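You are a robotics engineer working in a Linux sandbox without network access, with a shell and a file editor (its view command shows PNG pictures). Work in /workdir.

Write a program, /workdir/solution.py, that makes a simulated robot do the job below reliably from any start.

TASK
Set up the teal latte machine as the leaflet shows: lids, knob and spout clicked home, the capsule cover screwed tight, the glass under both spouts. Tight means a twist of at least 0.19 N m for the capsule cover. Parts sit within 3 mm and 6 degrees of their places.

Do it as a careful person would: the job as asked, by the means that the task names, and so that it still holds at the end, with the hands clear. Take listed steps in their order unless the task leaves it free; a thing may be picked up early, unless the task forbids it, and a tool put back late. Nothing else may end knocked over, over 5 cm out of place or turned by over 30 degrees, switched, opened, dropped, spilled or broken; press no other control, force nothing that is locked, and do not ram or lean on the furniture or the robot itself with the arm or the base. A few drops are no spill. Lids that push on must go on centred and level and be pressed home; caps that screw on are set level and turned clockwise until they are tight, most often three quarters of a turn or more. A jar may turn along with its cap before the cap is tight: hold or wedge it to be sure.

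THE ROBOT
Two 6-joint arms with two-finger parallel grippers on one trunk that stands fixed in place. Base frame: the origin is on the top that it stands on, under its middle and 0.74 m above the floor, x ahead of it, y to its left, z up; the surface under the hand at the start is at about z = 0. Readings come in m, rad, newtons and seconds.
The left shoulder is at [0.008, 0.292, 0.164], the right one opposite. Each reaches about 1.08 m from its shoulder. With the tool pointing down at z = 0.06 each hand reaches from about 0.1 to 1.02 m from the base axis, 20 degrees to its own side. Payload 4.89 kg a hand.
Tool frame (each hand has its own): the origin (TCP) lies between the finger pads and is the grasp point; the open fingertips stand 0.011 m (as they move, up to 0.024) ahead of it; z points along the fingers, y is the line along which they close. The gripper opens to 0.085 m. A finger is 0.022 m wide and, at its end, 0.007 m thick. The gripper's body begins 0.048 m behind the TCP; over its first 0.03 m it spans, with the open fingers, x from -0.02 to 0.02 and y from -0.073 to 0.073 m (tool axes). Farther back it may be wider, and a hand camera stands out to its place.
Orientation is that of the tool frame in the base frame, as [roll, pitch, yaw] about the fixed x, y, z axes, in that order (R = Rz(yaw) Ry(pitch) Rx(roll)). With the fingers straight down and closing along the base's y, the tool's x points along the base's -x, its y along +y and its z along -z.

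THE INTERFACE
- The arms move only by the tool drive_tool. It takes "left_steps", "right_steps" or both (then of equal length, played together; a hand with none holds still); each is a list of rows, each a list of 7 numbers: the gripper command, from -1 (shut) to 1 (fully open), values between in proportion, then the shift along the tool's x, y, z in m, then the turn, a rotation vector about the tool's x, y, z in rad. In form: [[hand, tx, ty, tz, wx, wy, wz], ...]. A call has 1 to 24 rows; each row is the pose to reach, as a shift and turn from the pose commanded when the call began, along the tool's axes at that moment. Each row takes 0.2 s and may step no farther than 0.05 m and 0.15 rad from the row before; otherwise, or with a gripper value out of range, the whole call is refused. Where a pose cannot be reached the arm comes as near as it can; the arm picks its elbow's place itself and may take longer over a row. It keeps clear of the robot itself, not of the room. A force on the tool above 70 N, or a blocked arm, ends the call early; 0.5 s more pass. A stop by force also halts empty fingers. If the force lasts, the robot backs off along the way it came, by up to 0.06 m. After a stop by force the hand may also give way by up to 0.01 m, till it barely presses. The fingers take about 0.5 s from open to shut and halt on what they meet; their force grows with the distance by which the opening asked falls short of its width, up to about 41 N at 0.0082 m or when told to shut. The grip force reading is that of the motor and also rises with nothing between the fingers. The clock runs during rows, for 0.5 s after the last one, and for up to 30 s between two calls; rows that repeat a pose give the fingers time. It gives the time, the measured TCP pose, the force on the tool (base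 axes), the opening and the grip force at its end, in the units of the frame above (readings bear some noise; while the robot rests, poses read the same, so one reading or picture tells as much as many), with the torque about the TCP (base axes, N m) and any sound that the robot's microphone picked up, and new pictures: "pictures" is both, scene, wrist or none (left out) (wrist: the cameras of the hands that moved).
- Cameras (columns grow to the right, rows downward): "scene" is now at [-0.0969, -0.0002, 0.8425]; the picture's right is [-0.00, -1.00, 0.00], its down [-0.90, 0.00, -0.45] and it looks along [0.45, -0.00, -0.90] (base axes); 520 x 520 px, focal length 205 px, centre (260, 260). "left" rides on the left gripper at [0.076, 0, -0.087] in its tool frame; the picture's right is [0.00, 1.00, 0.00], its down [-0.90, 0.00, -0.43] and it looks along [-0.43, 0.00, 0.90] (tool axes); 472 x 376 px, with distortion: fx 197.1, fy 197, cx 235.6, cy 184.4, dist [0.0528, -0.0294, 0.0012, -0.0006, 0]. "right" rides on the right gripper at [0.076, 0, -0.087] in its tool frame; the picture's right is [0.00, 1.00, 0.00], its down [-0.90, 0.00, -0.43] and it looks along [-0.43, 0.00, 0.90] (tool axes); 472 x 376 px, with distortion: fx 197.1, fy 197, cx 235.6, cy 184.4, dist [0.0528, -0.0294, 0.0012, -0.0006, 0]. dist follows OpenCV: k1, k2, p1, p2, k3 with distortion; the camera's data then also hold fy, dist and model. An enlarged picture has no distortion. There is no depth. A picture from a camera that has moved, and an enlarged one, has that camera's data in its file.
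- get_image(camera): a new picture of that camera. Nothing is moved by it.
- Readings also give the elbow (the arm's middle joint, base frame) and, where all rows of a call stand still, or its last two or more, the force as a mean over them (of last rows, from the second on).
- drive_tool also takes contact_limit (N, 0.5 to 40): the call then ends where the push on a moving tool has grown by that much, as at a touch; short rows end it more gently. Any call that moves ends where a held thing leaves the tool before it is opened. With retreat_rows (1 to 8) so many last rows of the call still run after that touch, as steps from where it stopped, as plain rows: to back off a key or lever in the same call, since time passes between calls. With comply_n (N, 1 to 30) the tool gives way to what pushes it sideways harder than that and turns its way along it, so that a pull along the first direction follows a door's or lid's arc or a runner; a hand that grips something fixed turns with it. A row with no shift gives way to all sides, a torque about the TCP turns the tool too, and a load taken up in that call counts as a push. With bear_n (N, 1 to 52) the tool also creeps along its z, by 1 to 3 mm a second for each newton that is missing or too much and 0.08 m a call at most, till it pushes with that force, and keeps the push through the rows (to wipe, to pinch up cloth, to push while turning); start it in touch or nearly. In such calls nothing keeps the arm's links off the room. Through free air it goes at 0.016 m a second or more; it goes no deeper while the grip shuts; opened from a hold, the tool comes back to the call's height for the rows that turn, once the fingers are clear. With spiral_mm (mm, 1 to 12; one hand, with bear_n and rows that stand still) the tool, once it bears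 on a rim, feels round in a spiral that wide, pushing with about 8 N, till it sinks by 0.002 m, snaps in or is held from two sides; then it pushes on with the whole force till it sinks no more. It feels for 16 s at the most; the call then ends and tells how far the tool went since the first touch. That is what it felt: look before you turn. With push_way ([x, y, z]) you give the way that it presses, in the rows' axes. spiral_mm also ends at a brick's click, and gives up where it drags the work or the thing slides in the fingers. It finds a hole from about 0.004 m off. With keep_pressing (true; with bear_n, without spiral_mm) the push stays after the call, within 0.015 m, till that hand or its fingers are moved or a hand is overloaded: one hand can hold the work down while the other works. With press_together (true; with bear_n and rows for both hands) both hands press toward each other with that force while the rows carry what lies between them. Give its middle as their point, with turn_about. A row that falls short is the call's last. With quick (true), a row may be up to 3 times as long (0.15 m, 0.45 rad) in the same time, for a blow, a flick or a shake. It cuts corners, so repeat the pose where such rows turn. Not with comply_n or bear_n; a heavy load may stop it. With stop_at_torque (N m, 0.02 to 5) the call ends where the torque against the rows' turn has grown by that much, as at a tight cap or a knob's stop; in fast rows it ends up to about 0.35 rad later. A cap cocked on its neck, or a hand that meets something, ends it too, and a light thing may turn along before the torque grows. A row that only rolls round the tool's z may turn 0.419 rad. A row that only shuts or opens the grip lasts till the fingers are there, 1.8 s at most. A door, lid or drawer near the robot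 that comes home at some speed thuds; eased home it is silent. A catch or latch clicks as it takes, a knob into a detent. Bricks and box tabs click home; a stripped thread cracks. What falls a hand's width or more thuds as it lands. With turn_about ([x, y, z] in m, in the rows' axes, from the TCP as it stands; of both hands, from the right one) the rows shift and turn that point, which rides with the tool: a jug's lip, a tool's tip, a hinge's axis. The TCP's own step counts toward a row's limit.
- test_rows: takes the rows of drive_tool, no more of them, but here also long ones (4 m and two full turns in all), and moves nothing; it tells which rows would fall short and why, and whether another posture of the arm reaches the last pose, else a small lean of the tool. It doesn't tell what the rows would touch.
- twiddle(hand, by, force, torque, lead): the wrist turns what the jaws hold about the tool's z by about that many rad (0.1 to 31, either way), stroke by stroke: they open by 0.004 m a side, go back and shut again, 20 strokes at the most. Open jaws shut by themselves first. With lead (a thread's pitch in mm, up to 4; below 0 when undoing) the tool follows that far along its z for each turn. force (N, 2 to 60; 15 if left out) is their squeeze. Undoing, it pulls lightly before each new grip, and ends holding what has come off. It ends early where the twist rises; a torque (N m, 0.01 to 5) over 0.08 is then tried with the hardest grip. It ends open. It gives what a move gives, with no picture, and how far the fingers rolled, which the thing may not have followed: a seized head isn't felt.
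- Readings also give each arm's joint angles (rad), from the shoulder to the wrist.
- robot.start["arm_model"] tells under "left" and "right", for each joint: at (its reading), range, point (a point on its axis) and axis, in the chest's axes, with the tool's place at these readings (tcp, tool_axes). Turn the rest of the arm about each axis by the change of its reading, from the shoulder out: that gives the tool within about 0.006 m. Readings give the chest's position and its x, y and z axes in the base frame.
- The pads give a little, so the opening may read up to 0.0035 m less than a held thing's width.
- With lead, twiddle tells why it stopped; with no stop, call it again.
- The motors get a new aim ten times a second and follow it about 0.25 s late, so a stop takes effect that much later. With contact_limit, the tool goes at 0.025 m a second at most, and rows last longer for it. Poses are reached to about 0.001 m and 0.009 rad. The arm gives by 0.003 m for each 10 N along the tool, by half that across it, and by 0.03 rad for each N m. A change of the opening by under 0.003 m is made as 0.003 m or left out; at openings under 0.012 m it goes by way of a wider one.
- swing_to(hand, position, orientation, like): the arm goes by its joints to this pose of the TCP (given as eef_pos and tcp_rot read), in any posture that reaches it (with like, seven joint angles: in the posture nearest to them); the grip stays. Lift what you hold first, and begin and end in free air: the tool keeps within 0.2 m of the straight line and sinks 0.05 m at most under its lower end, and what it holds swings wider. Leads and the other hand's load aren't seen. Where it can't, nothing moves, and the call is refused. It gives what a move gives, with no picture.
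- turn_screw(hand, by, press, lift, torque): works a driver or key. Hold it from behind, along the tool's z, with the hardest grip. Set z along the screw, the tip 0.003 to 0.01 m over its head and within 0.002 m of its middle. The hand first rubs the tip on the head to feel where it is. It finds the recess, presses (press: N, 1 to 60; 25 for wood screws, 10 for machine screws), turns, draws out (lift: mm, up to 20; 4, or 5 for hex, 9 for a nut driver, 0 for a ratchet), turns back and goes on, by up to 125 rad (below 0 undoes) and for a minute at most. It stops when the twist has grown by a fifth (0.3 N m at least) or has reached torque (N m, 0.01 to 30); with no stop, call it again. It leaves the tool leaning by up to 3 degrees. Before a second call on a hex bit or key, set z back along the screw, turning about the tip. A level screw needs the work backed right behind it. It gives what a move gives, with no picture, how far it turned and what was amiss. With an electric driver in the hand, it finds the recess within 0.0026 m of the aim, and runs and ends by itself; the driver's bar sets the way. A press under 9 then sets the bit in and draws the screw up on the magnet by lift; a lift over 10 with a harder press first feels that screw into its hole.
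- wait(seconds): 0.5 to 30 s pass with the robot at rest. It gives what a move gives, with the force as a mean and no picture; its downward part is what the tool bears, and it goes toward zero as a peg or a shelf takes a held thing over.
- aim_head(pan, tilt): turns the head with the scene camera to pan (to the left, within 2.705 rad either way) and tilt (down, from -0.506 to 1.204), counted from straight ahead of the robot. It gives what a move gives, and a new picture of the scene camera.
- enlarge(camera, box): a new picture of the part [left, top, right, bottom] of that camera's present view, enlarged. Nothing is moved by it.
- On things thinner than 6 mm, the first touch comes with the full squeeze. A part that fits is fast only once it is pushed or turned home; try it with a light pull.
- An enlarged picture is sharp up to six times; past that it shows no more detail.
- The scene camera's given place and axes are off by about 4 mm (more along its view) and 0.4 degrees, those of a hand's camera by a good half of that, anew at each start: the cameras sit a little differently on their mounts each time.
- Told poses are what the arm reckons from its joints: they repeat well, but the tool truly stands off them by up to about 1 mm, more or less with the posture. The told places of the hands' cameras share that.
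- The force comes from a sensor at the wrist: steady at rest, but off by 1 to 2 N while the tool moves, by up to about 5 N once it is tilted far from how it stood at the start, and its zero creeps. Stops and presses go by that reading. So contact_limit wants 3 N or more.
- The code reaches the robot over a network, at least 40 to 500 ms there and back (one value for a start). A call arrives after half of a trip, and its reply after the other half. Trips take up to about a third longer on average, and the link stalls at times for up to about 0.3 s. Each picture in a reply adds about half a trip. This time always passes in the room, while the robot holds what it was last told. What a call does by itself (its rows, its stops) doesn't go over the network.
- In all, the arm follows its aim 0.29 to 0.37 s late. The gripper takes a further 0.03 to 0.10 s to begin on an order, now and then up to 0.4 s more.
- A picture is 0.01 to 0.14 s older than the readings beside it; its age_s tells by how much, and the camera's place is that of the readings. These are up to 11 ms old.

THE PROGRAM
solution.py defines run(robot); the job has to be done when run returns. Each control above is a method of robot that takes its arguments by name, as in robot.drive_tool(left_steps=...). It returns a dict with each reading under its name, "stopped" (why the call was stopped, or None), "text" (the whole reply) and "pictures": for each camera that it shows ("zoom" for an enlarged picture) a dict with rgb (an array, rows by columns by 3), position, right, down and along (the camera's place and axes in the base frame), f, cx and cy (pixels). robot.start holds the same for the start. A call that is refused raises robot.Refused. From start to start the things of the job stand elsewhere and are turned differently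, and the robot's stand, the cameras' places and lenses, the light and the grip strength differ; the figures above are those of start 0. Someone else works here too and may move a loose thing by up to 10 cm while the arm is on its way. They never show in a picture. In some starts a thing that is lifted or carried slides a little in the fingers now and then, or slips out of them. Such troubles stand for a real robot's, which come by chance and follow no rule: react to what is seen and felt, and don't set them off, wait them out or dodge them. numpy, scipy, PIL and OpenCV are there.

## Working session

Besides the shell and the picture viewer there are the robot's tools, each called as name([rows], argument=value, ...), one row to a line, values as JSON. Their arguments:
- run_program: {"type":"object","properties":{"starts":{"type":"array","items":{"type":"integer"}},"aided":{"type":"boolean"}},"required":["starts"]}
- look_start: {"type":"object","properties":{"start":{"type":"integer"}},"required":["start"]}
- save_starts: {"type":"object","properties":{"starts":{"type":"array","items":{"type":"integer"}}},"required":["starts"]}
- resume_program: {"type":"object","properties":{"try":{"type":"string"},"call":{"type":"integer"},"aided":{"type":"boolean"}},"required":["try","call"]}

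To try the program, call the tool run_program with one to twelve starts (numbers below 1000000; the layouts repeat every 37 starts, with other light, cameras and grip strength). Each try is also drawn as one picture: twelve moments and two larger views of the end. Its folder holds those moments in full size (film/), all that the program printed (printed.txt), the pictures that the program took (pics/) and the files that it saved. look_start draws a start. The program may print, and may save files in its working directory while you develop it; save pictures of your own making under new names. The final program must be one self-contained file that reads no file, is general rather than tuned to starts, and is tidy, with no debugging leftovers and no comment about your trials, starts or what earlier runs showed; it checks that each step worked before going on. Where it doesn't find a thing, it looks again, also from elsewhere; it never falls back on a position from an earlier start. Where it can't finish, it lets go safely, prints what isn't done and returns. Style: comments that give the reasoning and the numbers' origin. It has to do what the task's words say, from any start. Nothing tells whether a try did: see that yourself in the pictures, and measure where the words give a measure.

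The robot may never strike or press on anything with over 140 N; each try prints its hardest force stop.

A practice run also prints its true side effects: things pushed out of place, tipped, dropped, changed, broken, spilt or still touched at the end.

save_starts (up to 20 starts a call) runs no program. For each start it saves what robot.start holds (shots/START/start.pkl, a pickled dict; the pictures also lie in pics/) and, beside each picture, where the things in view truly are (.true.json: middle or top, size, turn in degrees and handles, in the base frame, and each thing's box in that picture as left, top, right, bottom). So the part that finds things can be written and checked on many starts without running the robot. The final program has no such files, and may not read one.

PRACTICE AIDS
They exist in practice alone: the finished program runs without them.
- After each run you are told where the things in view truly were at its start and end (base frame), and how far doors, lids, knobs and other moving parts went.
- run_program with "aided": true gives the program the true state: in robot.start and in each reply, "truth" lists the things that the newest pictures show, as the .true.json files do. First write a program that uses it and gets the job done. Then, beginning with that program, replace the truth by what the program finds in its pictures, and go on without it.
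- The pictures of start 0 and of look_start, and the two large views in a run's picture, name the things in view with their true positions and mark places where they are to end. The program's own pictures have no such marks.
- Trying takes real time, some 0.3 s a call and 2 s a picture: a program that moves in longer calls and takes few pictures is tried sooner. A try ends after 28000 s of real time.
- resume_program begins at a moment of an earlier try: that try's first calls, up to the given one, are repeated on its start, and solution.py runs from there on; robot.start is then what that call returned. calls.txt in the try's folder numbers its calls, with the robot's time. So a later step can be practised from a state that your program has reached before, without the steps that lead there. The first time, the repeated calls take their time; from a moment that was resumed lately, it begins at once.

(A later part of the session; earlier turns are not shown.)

View /workdir/pics/m.png

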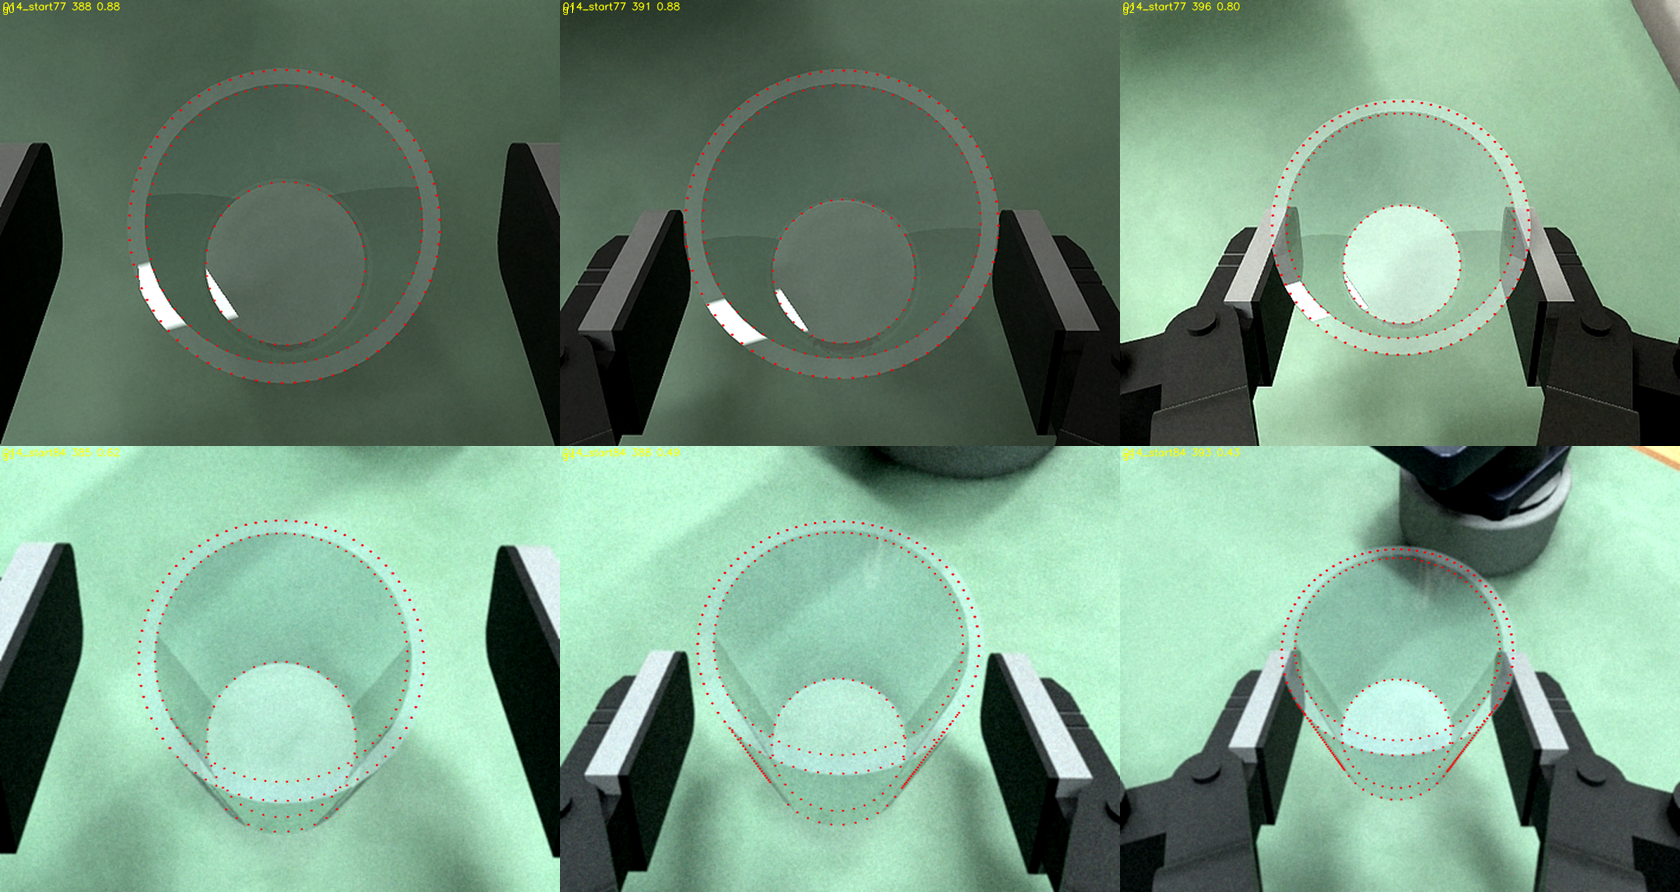

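```bash
cd /workdir && wc -l src/* dev/*.py tools/* && cat src/a_geom.py src/b_shape.py
```

```text
    86 src/a_geom.py
   155 src/b_shape.py
   215 src/c_kit.py
   266 src/d_view.py
   200 src/e_find.py
   228 src/f_arm.py
   224 src/g_cell.py
   233 src/h_plan.py
   180 src/i_look.py
   322 src/j_job.py
    48 dev/aided.py
    13 dev/cases.py
    24 dev/e1.py
    59 dev/e2.py
    36 dev/e3.py
    25 dev/e4.py
   123 dev/log.py
    63 dev/m1.py
    39 dev/m2.py
    28 dev/m3.py
    14 dev/m4.py
    23 dev/m5.py
    20 dev/m6.py
    14 dev/names.py
     8 dev/only_survey.py
    29 dev/t1.py
    23 dev/t10.py
    24 dev/t11.py
    20 dev/t12.py
    13 dev/t13.py
    13 dev/t14.py
    15 dev/t15.py
    14 dev/t16.py
    14 dev/t17.py
    13 dev/t18.py
    13 dev/t19.py
    29 dev/t2.py
    16 dev/t20.py
    32 dev/t21.py
    23 dev/t22.py
    31 dev/t23.py
    21 dev/t24.py
    11 dev/t25.py
    29 dev/t26.py
     9 dev/t27.py
    18 dev/t28.py
    16 dev/t29.py
    10 dev/t3.py
    13 dev/t30.py
    10 dev/t31.py
    19 dev/t32.py
    28 dev/t33.py
    27 dev/t34.py
     5 dev/t35.py
    10 dev/t36.py
    13 dev/t4.py
    24 dev/t5.py
     6 dev/t6.py
     9 dev/t7.py
    21 dev/t8.py
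    14 dev/t9.py
    60 dev/xlib.py
     5 tools/build.py
    30 tools/dims.py
    34 tools/dv.py
     7 tools/layouts.py
    16 tools/mont.py
    10 tools/showlog.py
    28 tools/tri.py
  3471 total
import copy
import functools
import itertools
import math
import re
from collections import Counter, namedtuple

import cv2
import numpy as np
from scipy.spatial.transform import Rotation

MM = 1e-3
DEG = math.pi / 180
UP = np.array([0., 0., 1.])


# ------------------------------------------------------------------ poses
# A pose is a 4 x 4 matrix; lengths are in m, angles in rad.

def shift(x=0., y=0., z=0.):
    T = np.eye(4)
    T[:3, 3] = x, y, z
    return T


def turn(x=0., y=0., z=0.):
    """The pose that turns by this rotation vector."""
    T = np.eye(4)
    T[:3, :3] = cv2.Rodrigues(np.array([x, y, z], float))[0]
    return T


def nudge(v):
    """Shift v[:3] and rotation vector v[3:] as one pose."""
    return shift(*v[:3]) @ turn(*v[3:6])


def standing(x, y, yaw, z=0.):
    return shift(x, y, z) @ turn(z=yaw)


def inv(T):
    U = np.eye(4)
    U[:3, :3] = T[:3, :3].T
    U[:3, 3] = -T[:3, :3].T @ T[:3, 3]
    return U


def apply(T, points):
    return np.asarray(points, float) @ T[:3, :3].T + T[:3, 3]


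def raised(T, height):
    return shift(z=height) @ T


def between(A, B, share):
    """The pose this far along the straight way from A to B."""
    step = inv(A) @ B
    return A @ shift(*step[:3, 3] * share) @ turn(*rotvec(step) * share)


def rotvec(T):
    return Rotation.from_matrix(T[:3, :3]).as_rotvec()


def yaw_of(T):
    return math.atan2(T[1, 0], T[0, 0])


def lean_of(T):
    """Angle between a pose's z and the vertical."""
    return math.acos(min(1., max(-1., T[2, 2])))


def wrap(angle, period=2 * math.pi):
    return (angle + period / 2) % period - period / 2


def norm(v):
    return float(np.linalg.norm(v))


def unit(v):
    return v / np.maximum(np.linalg.norm(v, axis=-1, keepdims=True), 1e-12)


# ----------------------------------------------------------------- shapes

def rounded(a, b, r, facets):
    """Corners, anticlockwise, of a rectangle of half sizes a, b with corner radius r."""
    r = max(r, 1e-4)
    steps = np.linspace(0, 1, facets + 1) if facets else np.array([.5])
    out = []
    for quarter, (sx, sy) in enumerate(((1, 1), (-1, 1), (-1, -1), (1, -1))):
        t = (quarter + steps) * math.pi / 2
        out.append(np.c_[sx * (a - r) + r * np.cos(t), sy * (b - r) + r * np.sin(t)])
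    return np.vstack(out)


class Shape:
    """The edges of a thing as a camera sees them, the convex solids that hide edges, and the
    rounded blocks that the arms keep clear of.

    Sizes are given in mm. Each edge sample has a point, a tangent and the normals of
    the two faces that meet there. A crease shows if either face is turned to the
    camera; any other edge only where it is the outline. 'tone' tells, where it is
    known, whether the left of the tangent (seen from above) is the lighter side.
    """
    SPACING = 2.5

    def __init__(self, clear=False):
        self.clear = clear
        self.samples = np.zeros((0, 15))
        self.solids, self.blocks = [], []

    def _edges(self, starts, ends, normals_a, normals_b, crease, at, tone=0):
        rows = []
        for p, q, a, b, sharp in zip(starts, ends, normals_a, normals_b, crease):
            length = norm(q - p)
            if length < .2:
                continue
            count = max(1, round(length / self.SPACING))
            turned = at[:3, :3] @ np.c_[(q - p) / length, a, b]
            for k in range(count):
                point = apply(at, (p + (q - p) * (k + .5) / count) * MM)
                rows.append([*point, *turned.T.ravel(), sharp, tone, min(1., length / self.SPACING)])
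        if rows:
            self.samples = np.vstack([self.samples, rows])

    def body(self, a, b, r, levels, at=(0, 0), frame=None, edges='creases', hides=True):
        """A convex body: a rounded rectangle, drawn in by an inset at each level (z, inset).

        edges is 'creases', 'outline' (for a body whose corners are rounded off) or None.
        """
        at = (np.eye(4) if frame is None else frame) @ shift(at[0] * MM, at[1] * MM)
        low, high = levels[0][0], levels[-1][0]
        self.blocks.append((at @ shift(z=(low + high) / 2 * MM), np.array([a, b, (high - low) / 2, r]) * MM))
        facets = 10 if r == a == b else 3 if r else 0
        rings = [np.c_[rounded(a - d, b - d, r - d, facets), np.full(4 * facets + 4, z)]
                 for z, d in levels]
        if r == a == b:
            rings = [np.delete(ring, np.s_[facets::facets + 1], 0) for ring in rings]
        side = unit(np.roll(rings[0], -1, 0) - rings[0])
        up = np.tile(UP, (len(side), 1))
        faces = [-up] + [unit(np.cross(side, hi - lo)) for lo, hi in zip(rings, rings[1:])] + [up]
        planes = np.vstack([np.c_[n, -(n * ring).sum(1) * MM] for n, ring in zip(faces[1:-1], rings)]
                           + [[0, 0, -1, low * MM], [0, 0, 1, -high * MM]])
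        if hides and not self.clear:
            middle, size = self.blocks[-1]
            self.solids.append((planes @ inv(at), middle[:3, 3], norm(size[:3])))
        if not edges:
            return self
        limit = math.cos(50 * DEG) if edges == 'creases' else -1
        for ring, below, above in zip(rings, faces, faces[1:]):
            self._edges(ring, np.roll(ring, -1, 0), below, above, (below * above).sum(1) < limit, at)
        for lo, hi, face in zip(rings, rings[1:], faces[1:]):
            before = np.roll(face, 1, 0)
            self._edges(lo, hi, before, face, (before * face).sum(1) < limit, at)
        return self

    def box(self, a, b, z0, z1, at=(0, 0), **more):
        return self.body(a, b, 0, [(z0, 0), (z1, 0)], at, **more)

    def drum(self, r, levels, at=(0, 0), **more):
        return self.body(r, r, r, levels, at, **more)

    def mark(self, a, b, r, z, at=(0, 0), tone=0):
        """A closed line on a face that looks up; tone +1 if it is lighter inside, -1 if darker."""
        ring = rounded(a, b, r, 10 if r == a == b else 3 if r else 0)
        return self.line(np.vstack([ring, ring[:1]]) + at, z, tone)

    def ring(self, r, z, at=(0, 0), tone=0):
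        return self.mark(r, r, r, z, at, tone)

    def line(self, corners, z, tone=0):
        points = np.c_[corners, np.full(len(corners), z)].astype(float)
        up = np.tile(UP, (len(points) - 1, 1))
        self._edges(points[:-1], points[1:], up, up, np.ones(len(up)), np.eye(4), tone)
        return self

    def shown(self, eye):
        """Which samples show from this point of the shape's own frame."""
        s = self.samples
        sight = eye - s[:, :3]
        a, b = (s[:, 6:9] * sight).sum(1) > 0, (s[:, 9:12] * sight).sum(1) > 0
        mask = np.where(s[:, 12] > 0, a | b | self.clear, a != b)
        mask[mask] = ~self.hides(s[mask, :3], eye, -.3 * MM)
        return mask

    def hides(self, points, eye, grow):
        """Which points lie behind the solids, when these are grown by so much."""
        hidden = np.zeros(len(points), bool)
        rays = unit(points - eye)
        for planes, middle, radius in self.solids:
            offset = middle - eye
            near = ~hidden & (offset @ offset - (rays @ offset) ** 2 < (radius + 2 * MM) ** 2)
            if not near.any():
                continue
            start = points[near] @ planes[:, :3].T + (planes[:, 3] - grow)
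            end = planes[:, :3] @ eye + planes[:, 3] - grow
            with np.errstate(divide='ignore', invalid='ignore'):
                t = start / (start - end)
            enter = np.where(start > 0, np.where(end < 0, t, 2.), 0.).max(1)
            leave = np.where((end > 0) & (start <= 0), t, 1.).min(1)
            hidden[near] = enter < leave
        return hidden

    def rod(self, r, start, end, **more):
        """A round rod between two points."""
        way = np.subtract(end, start, dtype=float)
        axis = unit(np.cross(UP, way)) * math.acos(way[2] / norm(way))
        frame = shift(*np.multiply(start, MM)) @ turn(*axis)
        return self.drum(r, [(0, 0), (norm(way), 0)], frame=frame, **more)

    def near(self, middle, radius, height):
        """The same solids with only the edges within an upright cylinder round this point."""
        offset = self.samples[:, :3] - middle
        out = copy.copy(self)
        out.samples = self.samples[(np.hypot(*offset[:, :2].T) < radius) & (np.abs(offset[:, 2]) < height)]
        return out

    def heights(self, pose):
        """The lowest and the highest z of the blocks, with the shape at this pose."""
        ends = []
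        for frame, size in self.blocks:
            up = pose[2] @ frame
            half = np.abs(up[:3]) @ (size[:3] - (size[3], size[3], 0)) + size[3] * norm(up[:2])
            ends += [up[3] - half, up[3] + half]
        return min(ends), max(ends)

    def hull(self):
        """At most 80 points, spread evenly over the edges."""
        points = self.samples[:, :3]
        chosen, gaps = [], np.full(len(points), np.inf)
        while len(chosen) < 80 and gaps.max() > 3 * MM:
            chosen.append(points[gaps.argmax()])
            gaps = np.minimum(gaps, np.linalg.norm(points - chosen[-1], axis=1))
        return np.array(chosen)
```

```bash
cd /workdir && cat src/c_kit.py
```

```text
# ------------------------------------------------------------- the gripper
# Sizes in mm and tool axes, measured in pictures that one hand took of the other.

def fingertip(width):
    """How far the fingertips stand ahead of the TCP: they swing on links of 57 mm."""
    return .0245 - .0572 + math.sqrt(.0572 ** 2 - (width / 2 - .005) ** 2)


def finger_joints(width):
    """Half the opening, the fingertip's z, and the (y, z) of the joints of a finger's links."""
    half, tip = width / 2 / MM, fingertip(width) / MM
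    knuckle = np.array([57, -64]) + np.array([7, -25]) * width / .085
    return half, tip, np.array([(13, -80), (half + 8, tip - 43), (half + 26, tip - 51), knuckle, (35, -90)])


@functools.lru_cache
def hand_shape(width):
    """What the hand hides from the cameras."""
    half, tip, joints = finger_joints(width)
    shape = Shape().body(18, 34, 12, [(-100, 0), (-50, 4)], edges=None).drum(38, [(-200, 0), (-100, 0)], edges=None)
    for side in (-1, 1):
        shape.box(10.5, 3.3, tip - 38, tip - 1, (0, side * (half + 4)), edges=None)
        shape.box(8, 3, tip - 40, tip - 6, (0, side * (half + 10)), edges=None)
        for (a, b), depth in zip(zip(joints, joints[1:]), (18, 13, 13, 13)):
            y, z = b - a
            frame = shift(0, side * a[0] * MM, a[1] * MM) @ turn(x=math.atan2(-side * y, z))
            shape.box(depth, 6, -3, math.hypot(y, z) + 3, frame=frame, edges=None)
    return shape


@functools.lru_cache
def hand_balls(width):
    """Balls (x, y, z, radius in m) that fill the hand: those of the fingers, and the rest."""
    half, tip, joints = finger_joints(width)
    fingers = [(x, half + 3.5, tip - z, 3.5) for x in (-7.5, 0, 7.5) for z in (3.5, 11, 21, 33)]
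    fingers += [(x, half + 8, tip - z, 5) for x in (-3, 3) for z in (11, 21, 33)]
    body = [(x, *(a + (b - a) * share), 8) for (a, b), depth in zip(zip(joints, joints[1:]), (12, 7, 7, 7))
            for x in (-depth, depth) for share in (.5, 1)]
    body += [(0, 9, -64, 17), (0, 25, -84, 19)]
    fingers, body = (np.vstack([side, np.multiply(side, (1, -1, 1, 1))]) for side in (fingers, body))
    body = np.vstack([body, [(0, 0, -z, 40) for z in (115, 140, 170, 200)],
                      [(-42, 0, -95, 18), (-42, 0, -112, 18), (82, 0, -99, 21), (54, 0, -108, 12)]])
    return fingers * MM, body * MM


Grip = namedtuple('Grip', 'tool width tilt cost')


def tool_at(point, yaw, tilt, width):
    """The tool with its fingertips' middle at this point.

    With yaw and tilt 0 the fingers point down and close along y, with the camera towards -x;
    a tilt leans the hand towards its camera's side.
    """
    return shift(*point) @ turn(z=yaw) @ turn(y=math.pi - tilt) @ shift(z=-fingertip(width))


def grips(width, low, yaws=(0,), tilts=(0, 15, -15, 30, -30, 45, -45), ahead=(0,), best_tilt=0, cost=0):
    """Ways to hold a part where it is this wide, with no fingertip lower than 'low' (mm).

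    Yaws and tilts are in degrees; 'ahead' moves the fingertips along the pads' width.
    """
    out = []
    for yaw, tilt, step in itertools.product(yaws, tilts, ahead):
        # The lower corner of a tilted pad, which is 22 mm wide, sets the height.
        point = apply(turn(z=yaw * DEG), [step * MM, 0, (low + 11 * abs(math.sin(tilt * DEG))) * MM])
        out.append(Grip(tool_at(point, yaw * DEG, tilt * DEG, width * MM), width * MM, abs(tilt),
                        cost + abs(tilt - best_tilt) / 15))
    return out


# ----------------------------------------------------- the machine's parts
# All sizes (mm) were measured in the hand cameras' pictures. A thing's frame stands under
# its middle; the machine's x runs to its right and its y to its back.

class Thing:
    """period: the turn after which it looks the same (0: round). colours: what it looks like.

    rests: the ways in which it may lie on the bench, each with a span of headings. What looks
    nearly the same turned by half is tried in both halves.
    """

    def __init__(self, name, shape, period=2 * math.pi, colours=()):
        self.name, self.shape, self.period, self.colours = name, shape, period, colours
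        self.height = shape.samples[:, 2].max(initial=0)
        self.radius = np.hypot(*shape.samples[:, :2].T).max(initial=0)
        self.rests = [(np.eye(4), (start, min(start + math.pi, period))) for start in np.arange(0, period or 1, math.pi)]


class Part(Thing):
    """A thing that has a seat on a host.

    depth: how far (mm) it sinks between first entering the seat and being home. catch: the last
    stretch of that, which takes a push or a thread. socket: the radius of the seat's mouth.
    """

    def __init__(self, name, shape, period, colours, grips, host, seat, depth, socket, catch=0, round_=False):
        super().__init__(name, shape, period, colours)
        self.grips, self.host = grips, host
        self.seat, self.depth, self.catch = shift(*np.multiply(seat, MM)), depth * MM, catch * MM
        self.socket = host.shape.near(apply(self.seat, (0, 0, self.depth)), (socket + 3) * MM, 9 * MM)
        # The turns that make no difference to a grip or to the seat.
        self.turns = [turn(z=a) for a in np.arange(0, 6.28, 15 * DEG if round_ or not period else period)]


def machine_shape():
    shape = Shape()
    for half, middle in ((58.5, -84.5), (55.5, 87.5)):
        shape.box(half, 85, 3, 28, (middle, 0), hides=False)
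    shape.box(29, 47, 3, 28, (3, 38), edges=None, hides=False).line([(-26, -9), (32, -9)], 28)
    shape.box(143, 85, 0, 4, edges=None)
    shape.mark(38.7, 28.2, 0, 28, (95, -45)).mark(43.7, 28.2, 0, 28, (-91, 20)).ring(8, 13, (-91, 20), 1)
    shape.body(41.5, 41.5, 5, [(28, 0), (172, 0), (174, .8), (175, 2.5)], (3, 38), edges='outline')
    shape.body(34, 21, 3, [(138, 0), (172, 0), (173.5, .6), (174.5, 2)], (3, -23.5), edges='outline')
    shape.drum(7, [(127, 3), (138, 0)], (3, -35), edges=None)
    shape.drum(22.5, [(175, 0), (183, 0)], (3, 25.2), edges=None, hides=False)
    shape.ring(22.5, 183, (3, 25.2), 1).ring(20.5, 183, (3, 25.2), -1)
    for i, j in itertools.product(range(-2, 3), repeat=2):
        shape.mark(1.3, 1.3, 0, 175, (3 + 4.7 * i, 25.2 + 4.7 * j), -1)
    return shape


def grid_shape():
    shape = Shape()
    for slot in range(6):
        shape.mark(19.3, 2, 0, 14, (0, (slot - 2.5) * 9.5))
    # Each slot fits the next one too, so the slots must not outvote the outline.
    shape.samples[:, 14] *= np.where(np.abs(shape.samples[:, 3]) > .5, .2, 1)
    return shape.box(28, 37, 6, 14).box(24.5, 33.5, 0, 5.5, edges='outline')


def vessel_shape(half, height):
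    """A clear box with walls of 2.5 mm, whose rim is lighter than its surroundings."""
    shape = Shape(clear=True).body(half, 27, 4, [(0, 0), (height, 0)], edges='outline')
    return shape.mark(half, 27, 4, height, tone=1).mark(half - 2.5, 24.5, 2, height, tone=-1)


def frothing_lid_shape():
    shape = Shape().box(38, 27.5, 6, 30).box(34.3, 23.6, 0, 6, edges='outline')
    for hole in ((-26, -13), (14, 4)):
        shape.ring(8.3, 30, hole, -1).ring(6, 30, hole, 1).ring(4.8, 30, hole, -1)
    return shape


MACHINE = Thing('machine', machine_shape(), colours=('teal',))
TRAY = Part('drip tray',
            Shape().body(28, 37, 4, [(0, 2), (2, 0), (23, 0), (24, 1)], edges='outline').mark(25.3, 34.1, 2, 24),
            math.pi, ('grey',),
            grips(56, 6, (90,), (12, 20, 28, 0), (-30,), 12) + grips(56, 6, (90,), (-24, -32), (30,), -24, 1.5)
            + grips(56, 6, (90,), cost=2) + grips(74, 6, cost=2),
            MACHINE, (3, -45, 8), 20, 50)
GRID = Part('drip grid', grid_shape(), math.pi, ('grey', 'cream'),
            grips(56, 7, (90,), (12, 18, 26, 34), (-24, -14), 18) + grips(56, 7, (90,), (-34, -42), (24, 14), -34, 1.5)
            + grips(56, 7, (90,), (0,), cost=2) + grips(74, 7, cost=2),
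            TRAY, (0, 0, 18), 6, 47)
TANK = Part('water tank', vessel_shape(42.5, 140), math.pi, ('clear',),
            grips(54, 108), MACHINE, (-91, 20, 13), 15, 52)
TANK_LID = Part('tank lid',
                Shape().body(43, 27.5, 2, [(6, 1), (7, 0), (11, 0), (12, 1)], edges='outline')
                .body(21.5, 6, 2.5, [(12, 0), (24.5, 0), (26, 1.5)], edges='outline')
                .box(39.3, 23.7, 0, 6, edges='outline'),
                math.pi, ('grey',), grips(12, 13.5) + grips(43, 13.5, (90,), cost=1.5), TANK, (0, 0, 134), 6, 50, catch=2)
CAPSULE = Part('capsule',
               Shape().drum(18.3, [(0, 0), (1, 0)], edges='outline')
               .drum(14.7, [(1, 0), (23, 2.6), (26, 4.2)], edges='outline').ring(10.5, 26),
               0, ('purple',), grips(26.5, 10), MACHINE, (3, 25.2, 175), 8, 23)
COVER = Part('capsule cover',
             Shape().drum(27.5, [(0, 0), (32, 0), (34, 2.1)], edges='outline').ring(25.4, 34)
             .body(21.2, 5, 2, [(34, 0), (45, 0), (46, 1)], edges='outline'),
             math.pi, ('grey',), grips(55, 12, tilts=(0, 20, -20)), MACHINE, (3, 25.2, 175), 8, 23, catch=3.3,
             round_=True)
CONTAINER = Part('milk container', vessel_shape(37.5, 95), math.pi, ('clear',),
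                 grips(54, 63) + grips(75, 63, (90,), cost=2), MACHINE, (95, -45, 13), 15, 48)
FROTHING_LID = Part('frothing lid', frothing_lid_shape(), 2 * math.pi, ('cream',),
                    grips(55, 9, (0, 180)) + grips(76, 9, (90, 270), cost=2), CONTAINER, (0, 0, 89), 6, 46, catch=2)
TUBE = Part('suction tube',
            Shape().drum(4.3, [(0, 0), (111, 0)], edges='outline').drum(8.05, [(111, 0), (125, 0)]).ring(2, 125, tone=-1),
            0, ('grey', 'cream'), grips(16, 112.5), FROTHING_LID, (14, 4, -81), 111, 8)
KNOB = Part('froth knob', Shape().drum(14, [(0, 0), (20, 0), (22, 2)], edges='outline').ring(12, 22),
            0, ('brown',), grips(28, 4), TUBE, (0, 0, 111), 14, 8, catch=2)
SPOUT = Part('milk spout',
             Shape().drum(4.3, [(0, 0), (12, 0)], edges='outline')
             .drum(8, [(12, 0), (28.5, 0), (30, 1.5)], edges='outline').ring(6.5, 30)
             .rod(4, (0, 0, 20.5), (-45, 0, 17), edges='outline').rod(4, (-45, 0, 17), (-52.5, 0, 4), edges='outline'),
             2 * math.pi, ('grey',), grips(16, 14.5, (0, 180)), FROTHING_LID, (-26, -13, 18), 12, 8, catch=2)
GLASS = Part('glass',
             Shape(clear=True).drum(27.5, [(0, 5.2), (76, 0)], edges='outline')
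             .ring(27.5, 76, tone=1).ring(24.4, 76, tone=-1).ring(19.8, 6.5, tone=1),
             0, ('clear',), grips(52.5, 42, (0,), (-70, -60, -52, -45, -38, 45, 55, 0), best_tilt=-60),
             GRID, (0, -1, 14), 0, 47)
# The leaflet's order.
PARTS = [TRAY, GRID, TANK, TANK_LID, CAPSULE, COVER, CONTAINER, FROTHING_LID, TUBE, KNOB, SPOUT, GLASS]

# The tube and the spout are stuck in a wooden block, at these places; the spout sags in its hole.
BLOCK = Thing('drying block', Shape().box(40, 20, 0, 36, (22.5, 0)).box(22.5, 20, 0, 26, (-40, 0)), colours=('brown',))
IN_BLOCK = {TUBE: shift(.0465, 0, .006), SPOUT: shift(-.0023, 0, .024) @ turn(y=-3 * DEG)}
TUBE.rests = SPOUT.rests = []

# The leaflet (A3) leans back by 28 degrees on a riser. Its stand also tells where the
# bench's walls and the pendant lamp are, and from where on the bench belongs to the neighbouring job.
LEAFLET = Thing('leaflet', Shape().box(210, 1, 0, 301, frame=shift(0, -.0925, .1) @ turn(x=-28.3 * DEG))
                .box(220, 103, 0, 100, (0, -3), edges=None), colours=('grey', 'cream'))
LEAFLET.rests = [(np.eye(4), (-120 * DEG, -60 * DEG))]
ROOM = Thing('room', Shape().box(100, 900, 0, 1500, (-710, 0), edges=None).box(1500, 100, 0, 1500, (0, 195), edges=None)
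             .box(300, 60, 0, 75, (740, -200), edges=None).box(300, 120, 0, 380, (880, 0), edges=None)
             .box(200, 400, 0, 200, (990, -300), edges=None)
             .drum(320, [(725, 0), (1400, 0)], (285, -630), edges=None, hides=False))

# In the base frame: the bench's top, and the mast of the scene camera.
BENCH = Thing('bench', Shape().box(2000, 2000, -100, 0, edges=None, hides=False))
MAST = Thing('mast', Shape().drum(58, [(0, 0), (42, 0)], edges=None).box(98, 31, 0, 118, (-15, 0), edges=None)
             .rod(30, (-8, 0, 100), (-100, 0, 500), edges=None)
             .rod(45, (-100, 0, 500), (-130, 0, 900), edges=None, hides=False))
```

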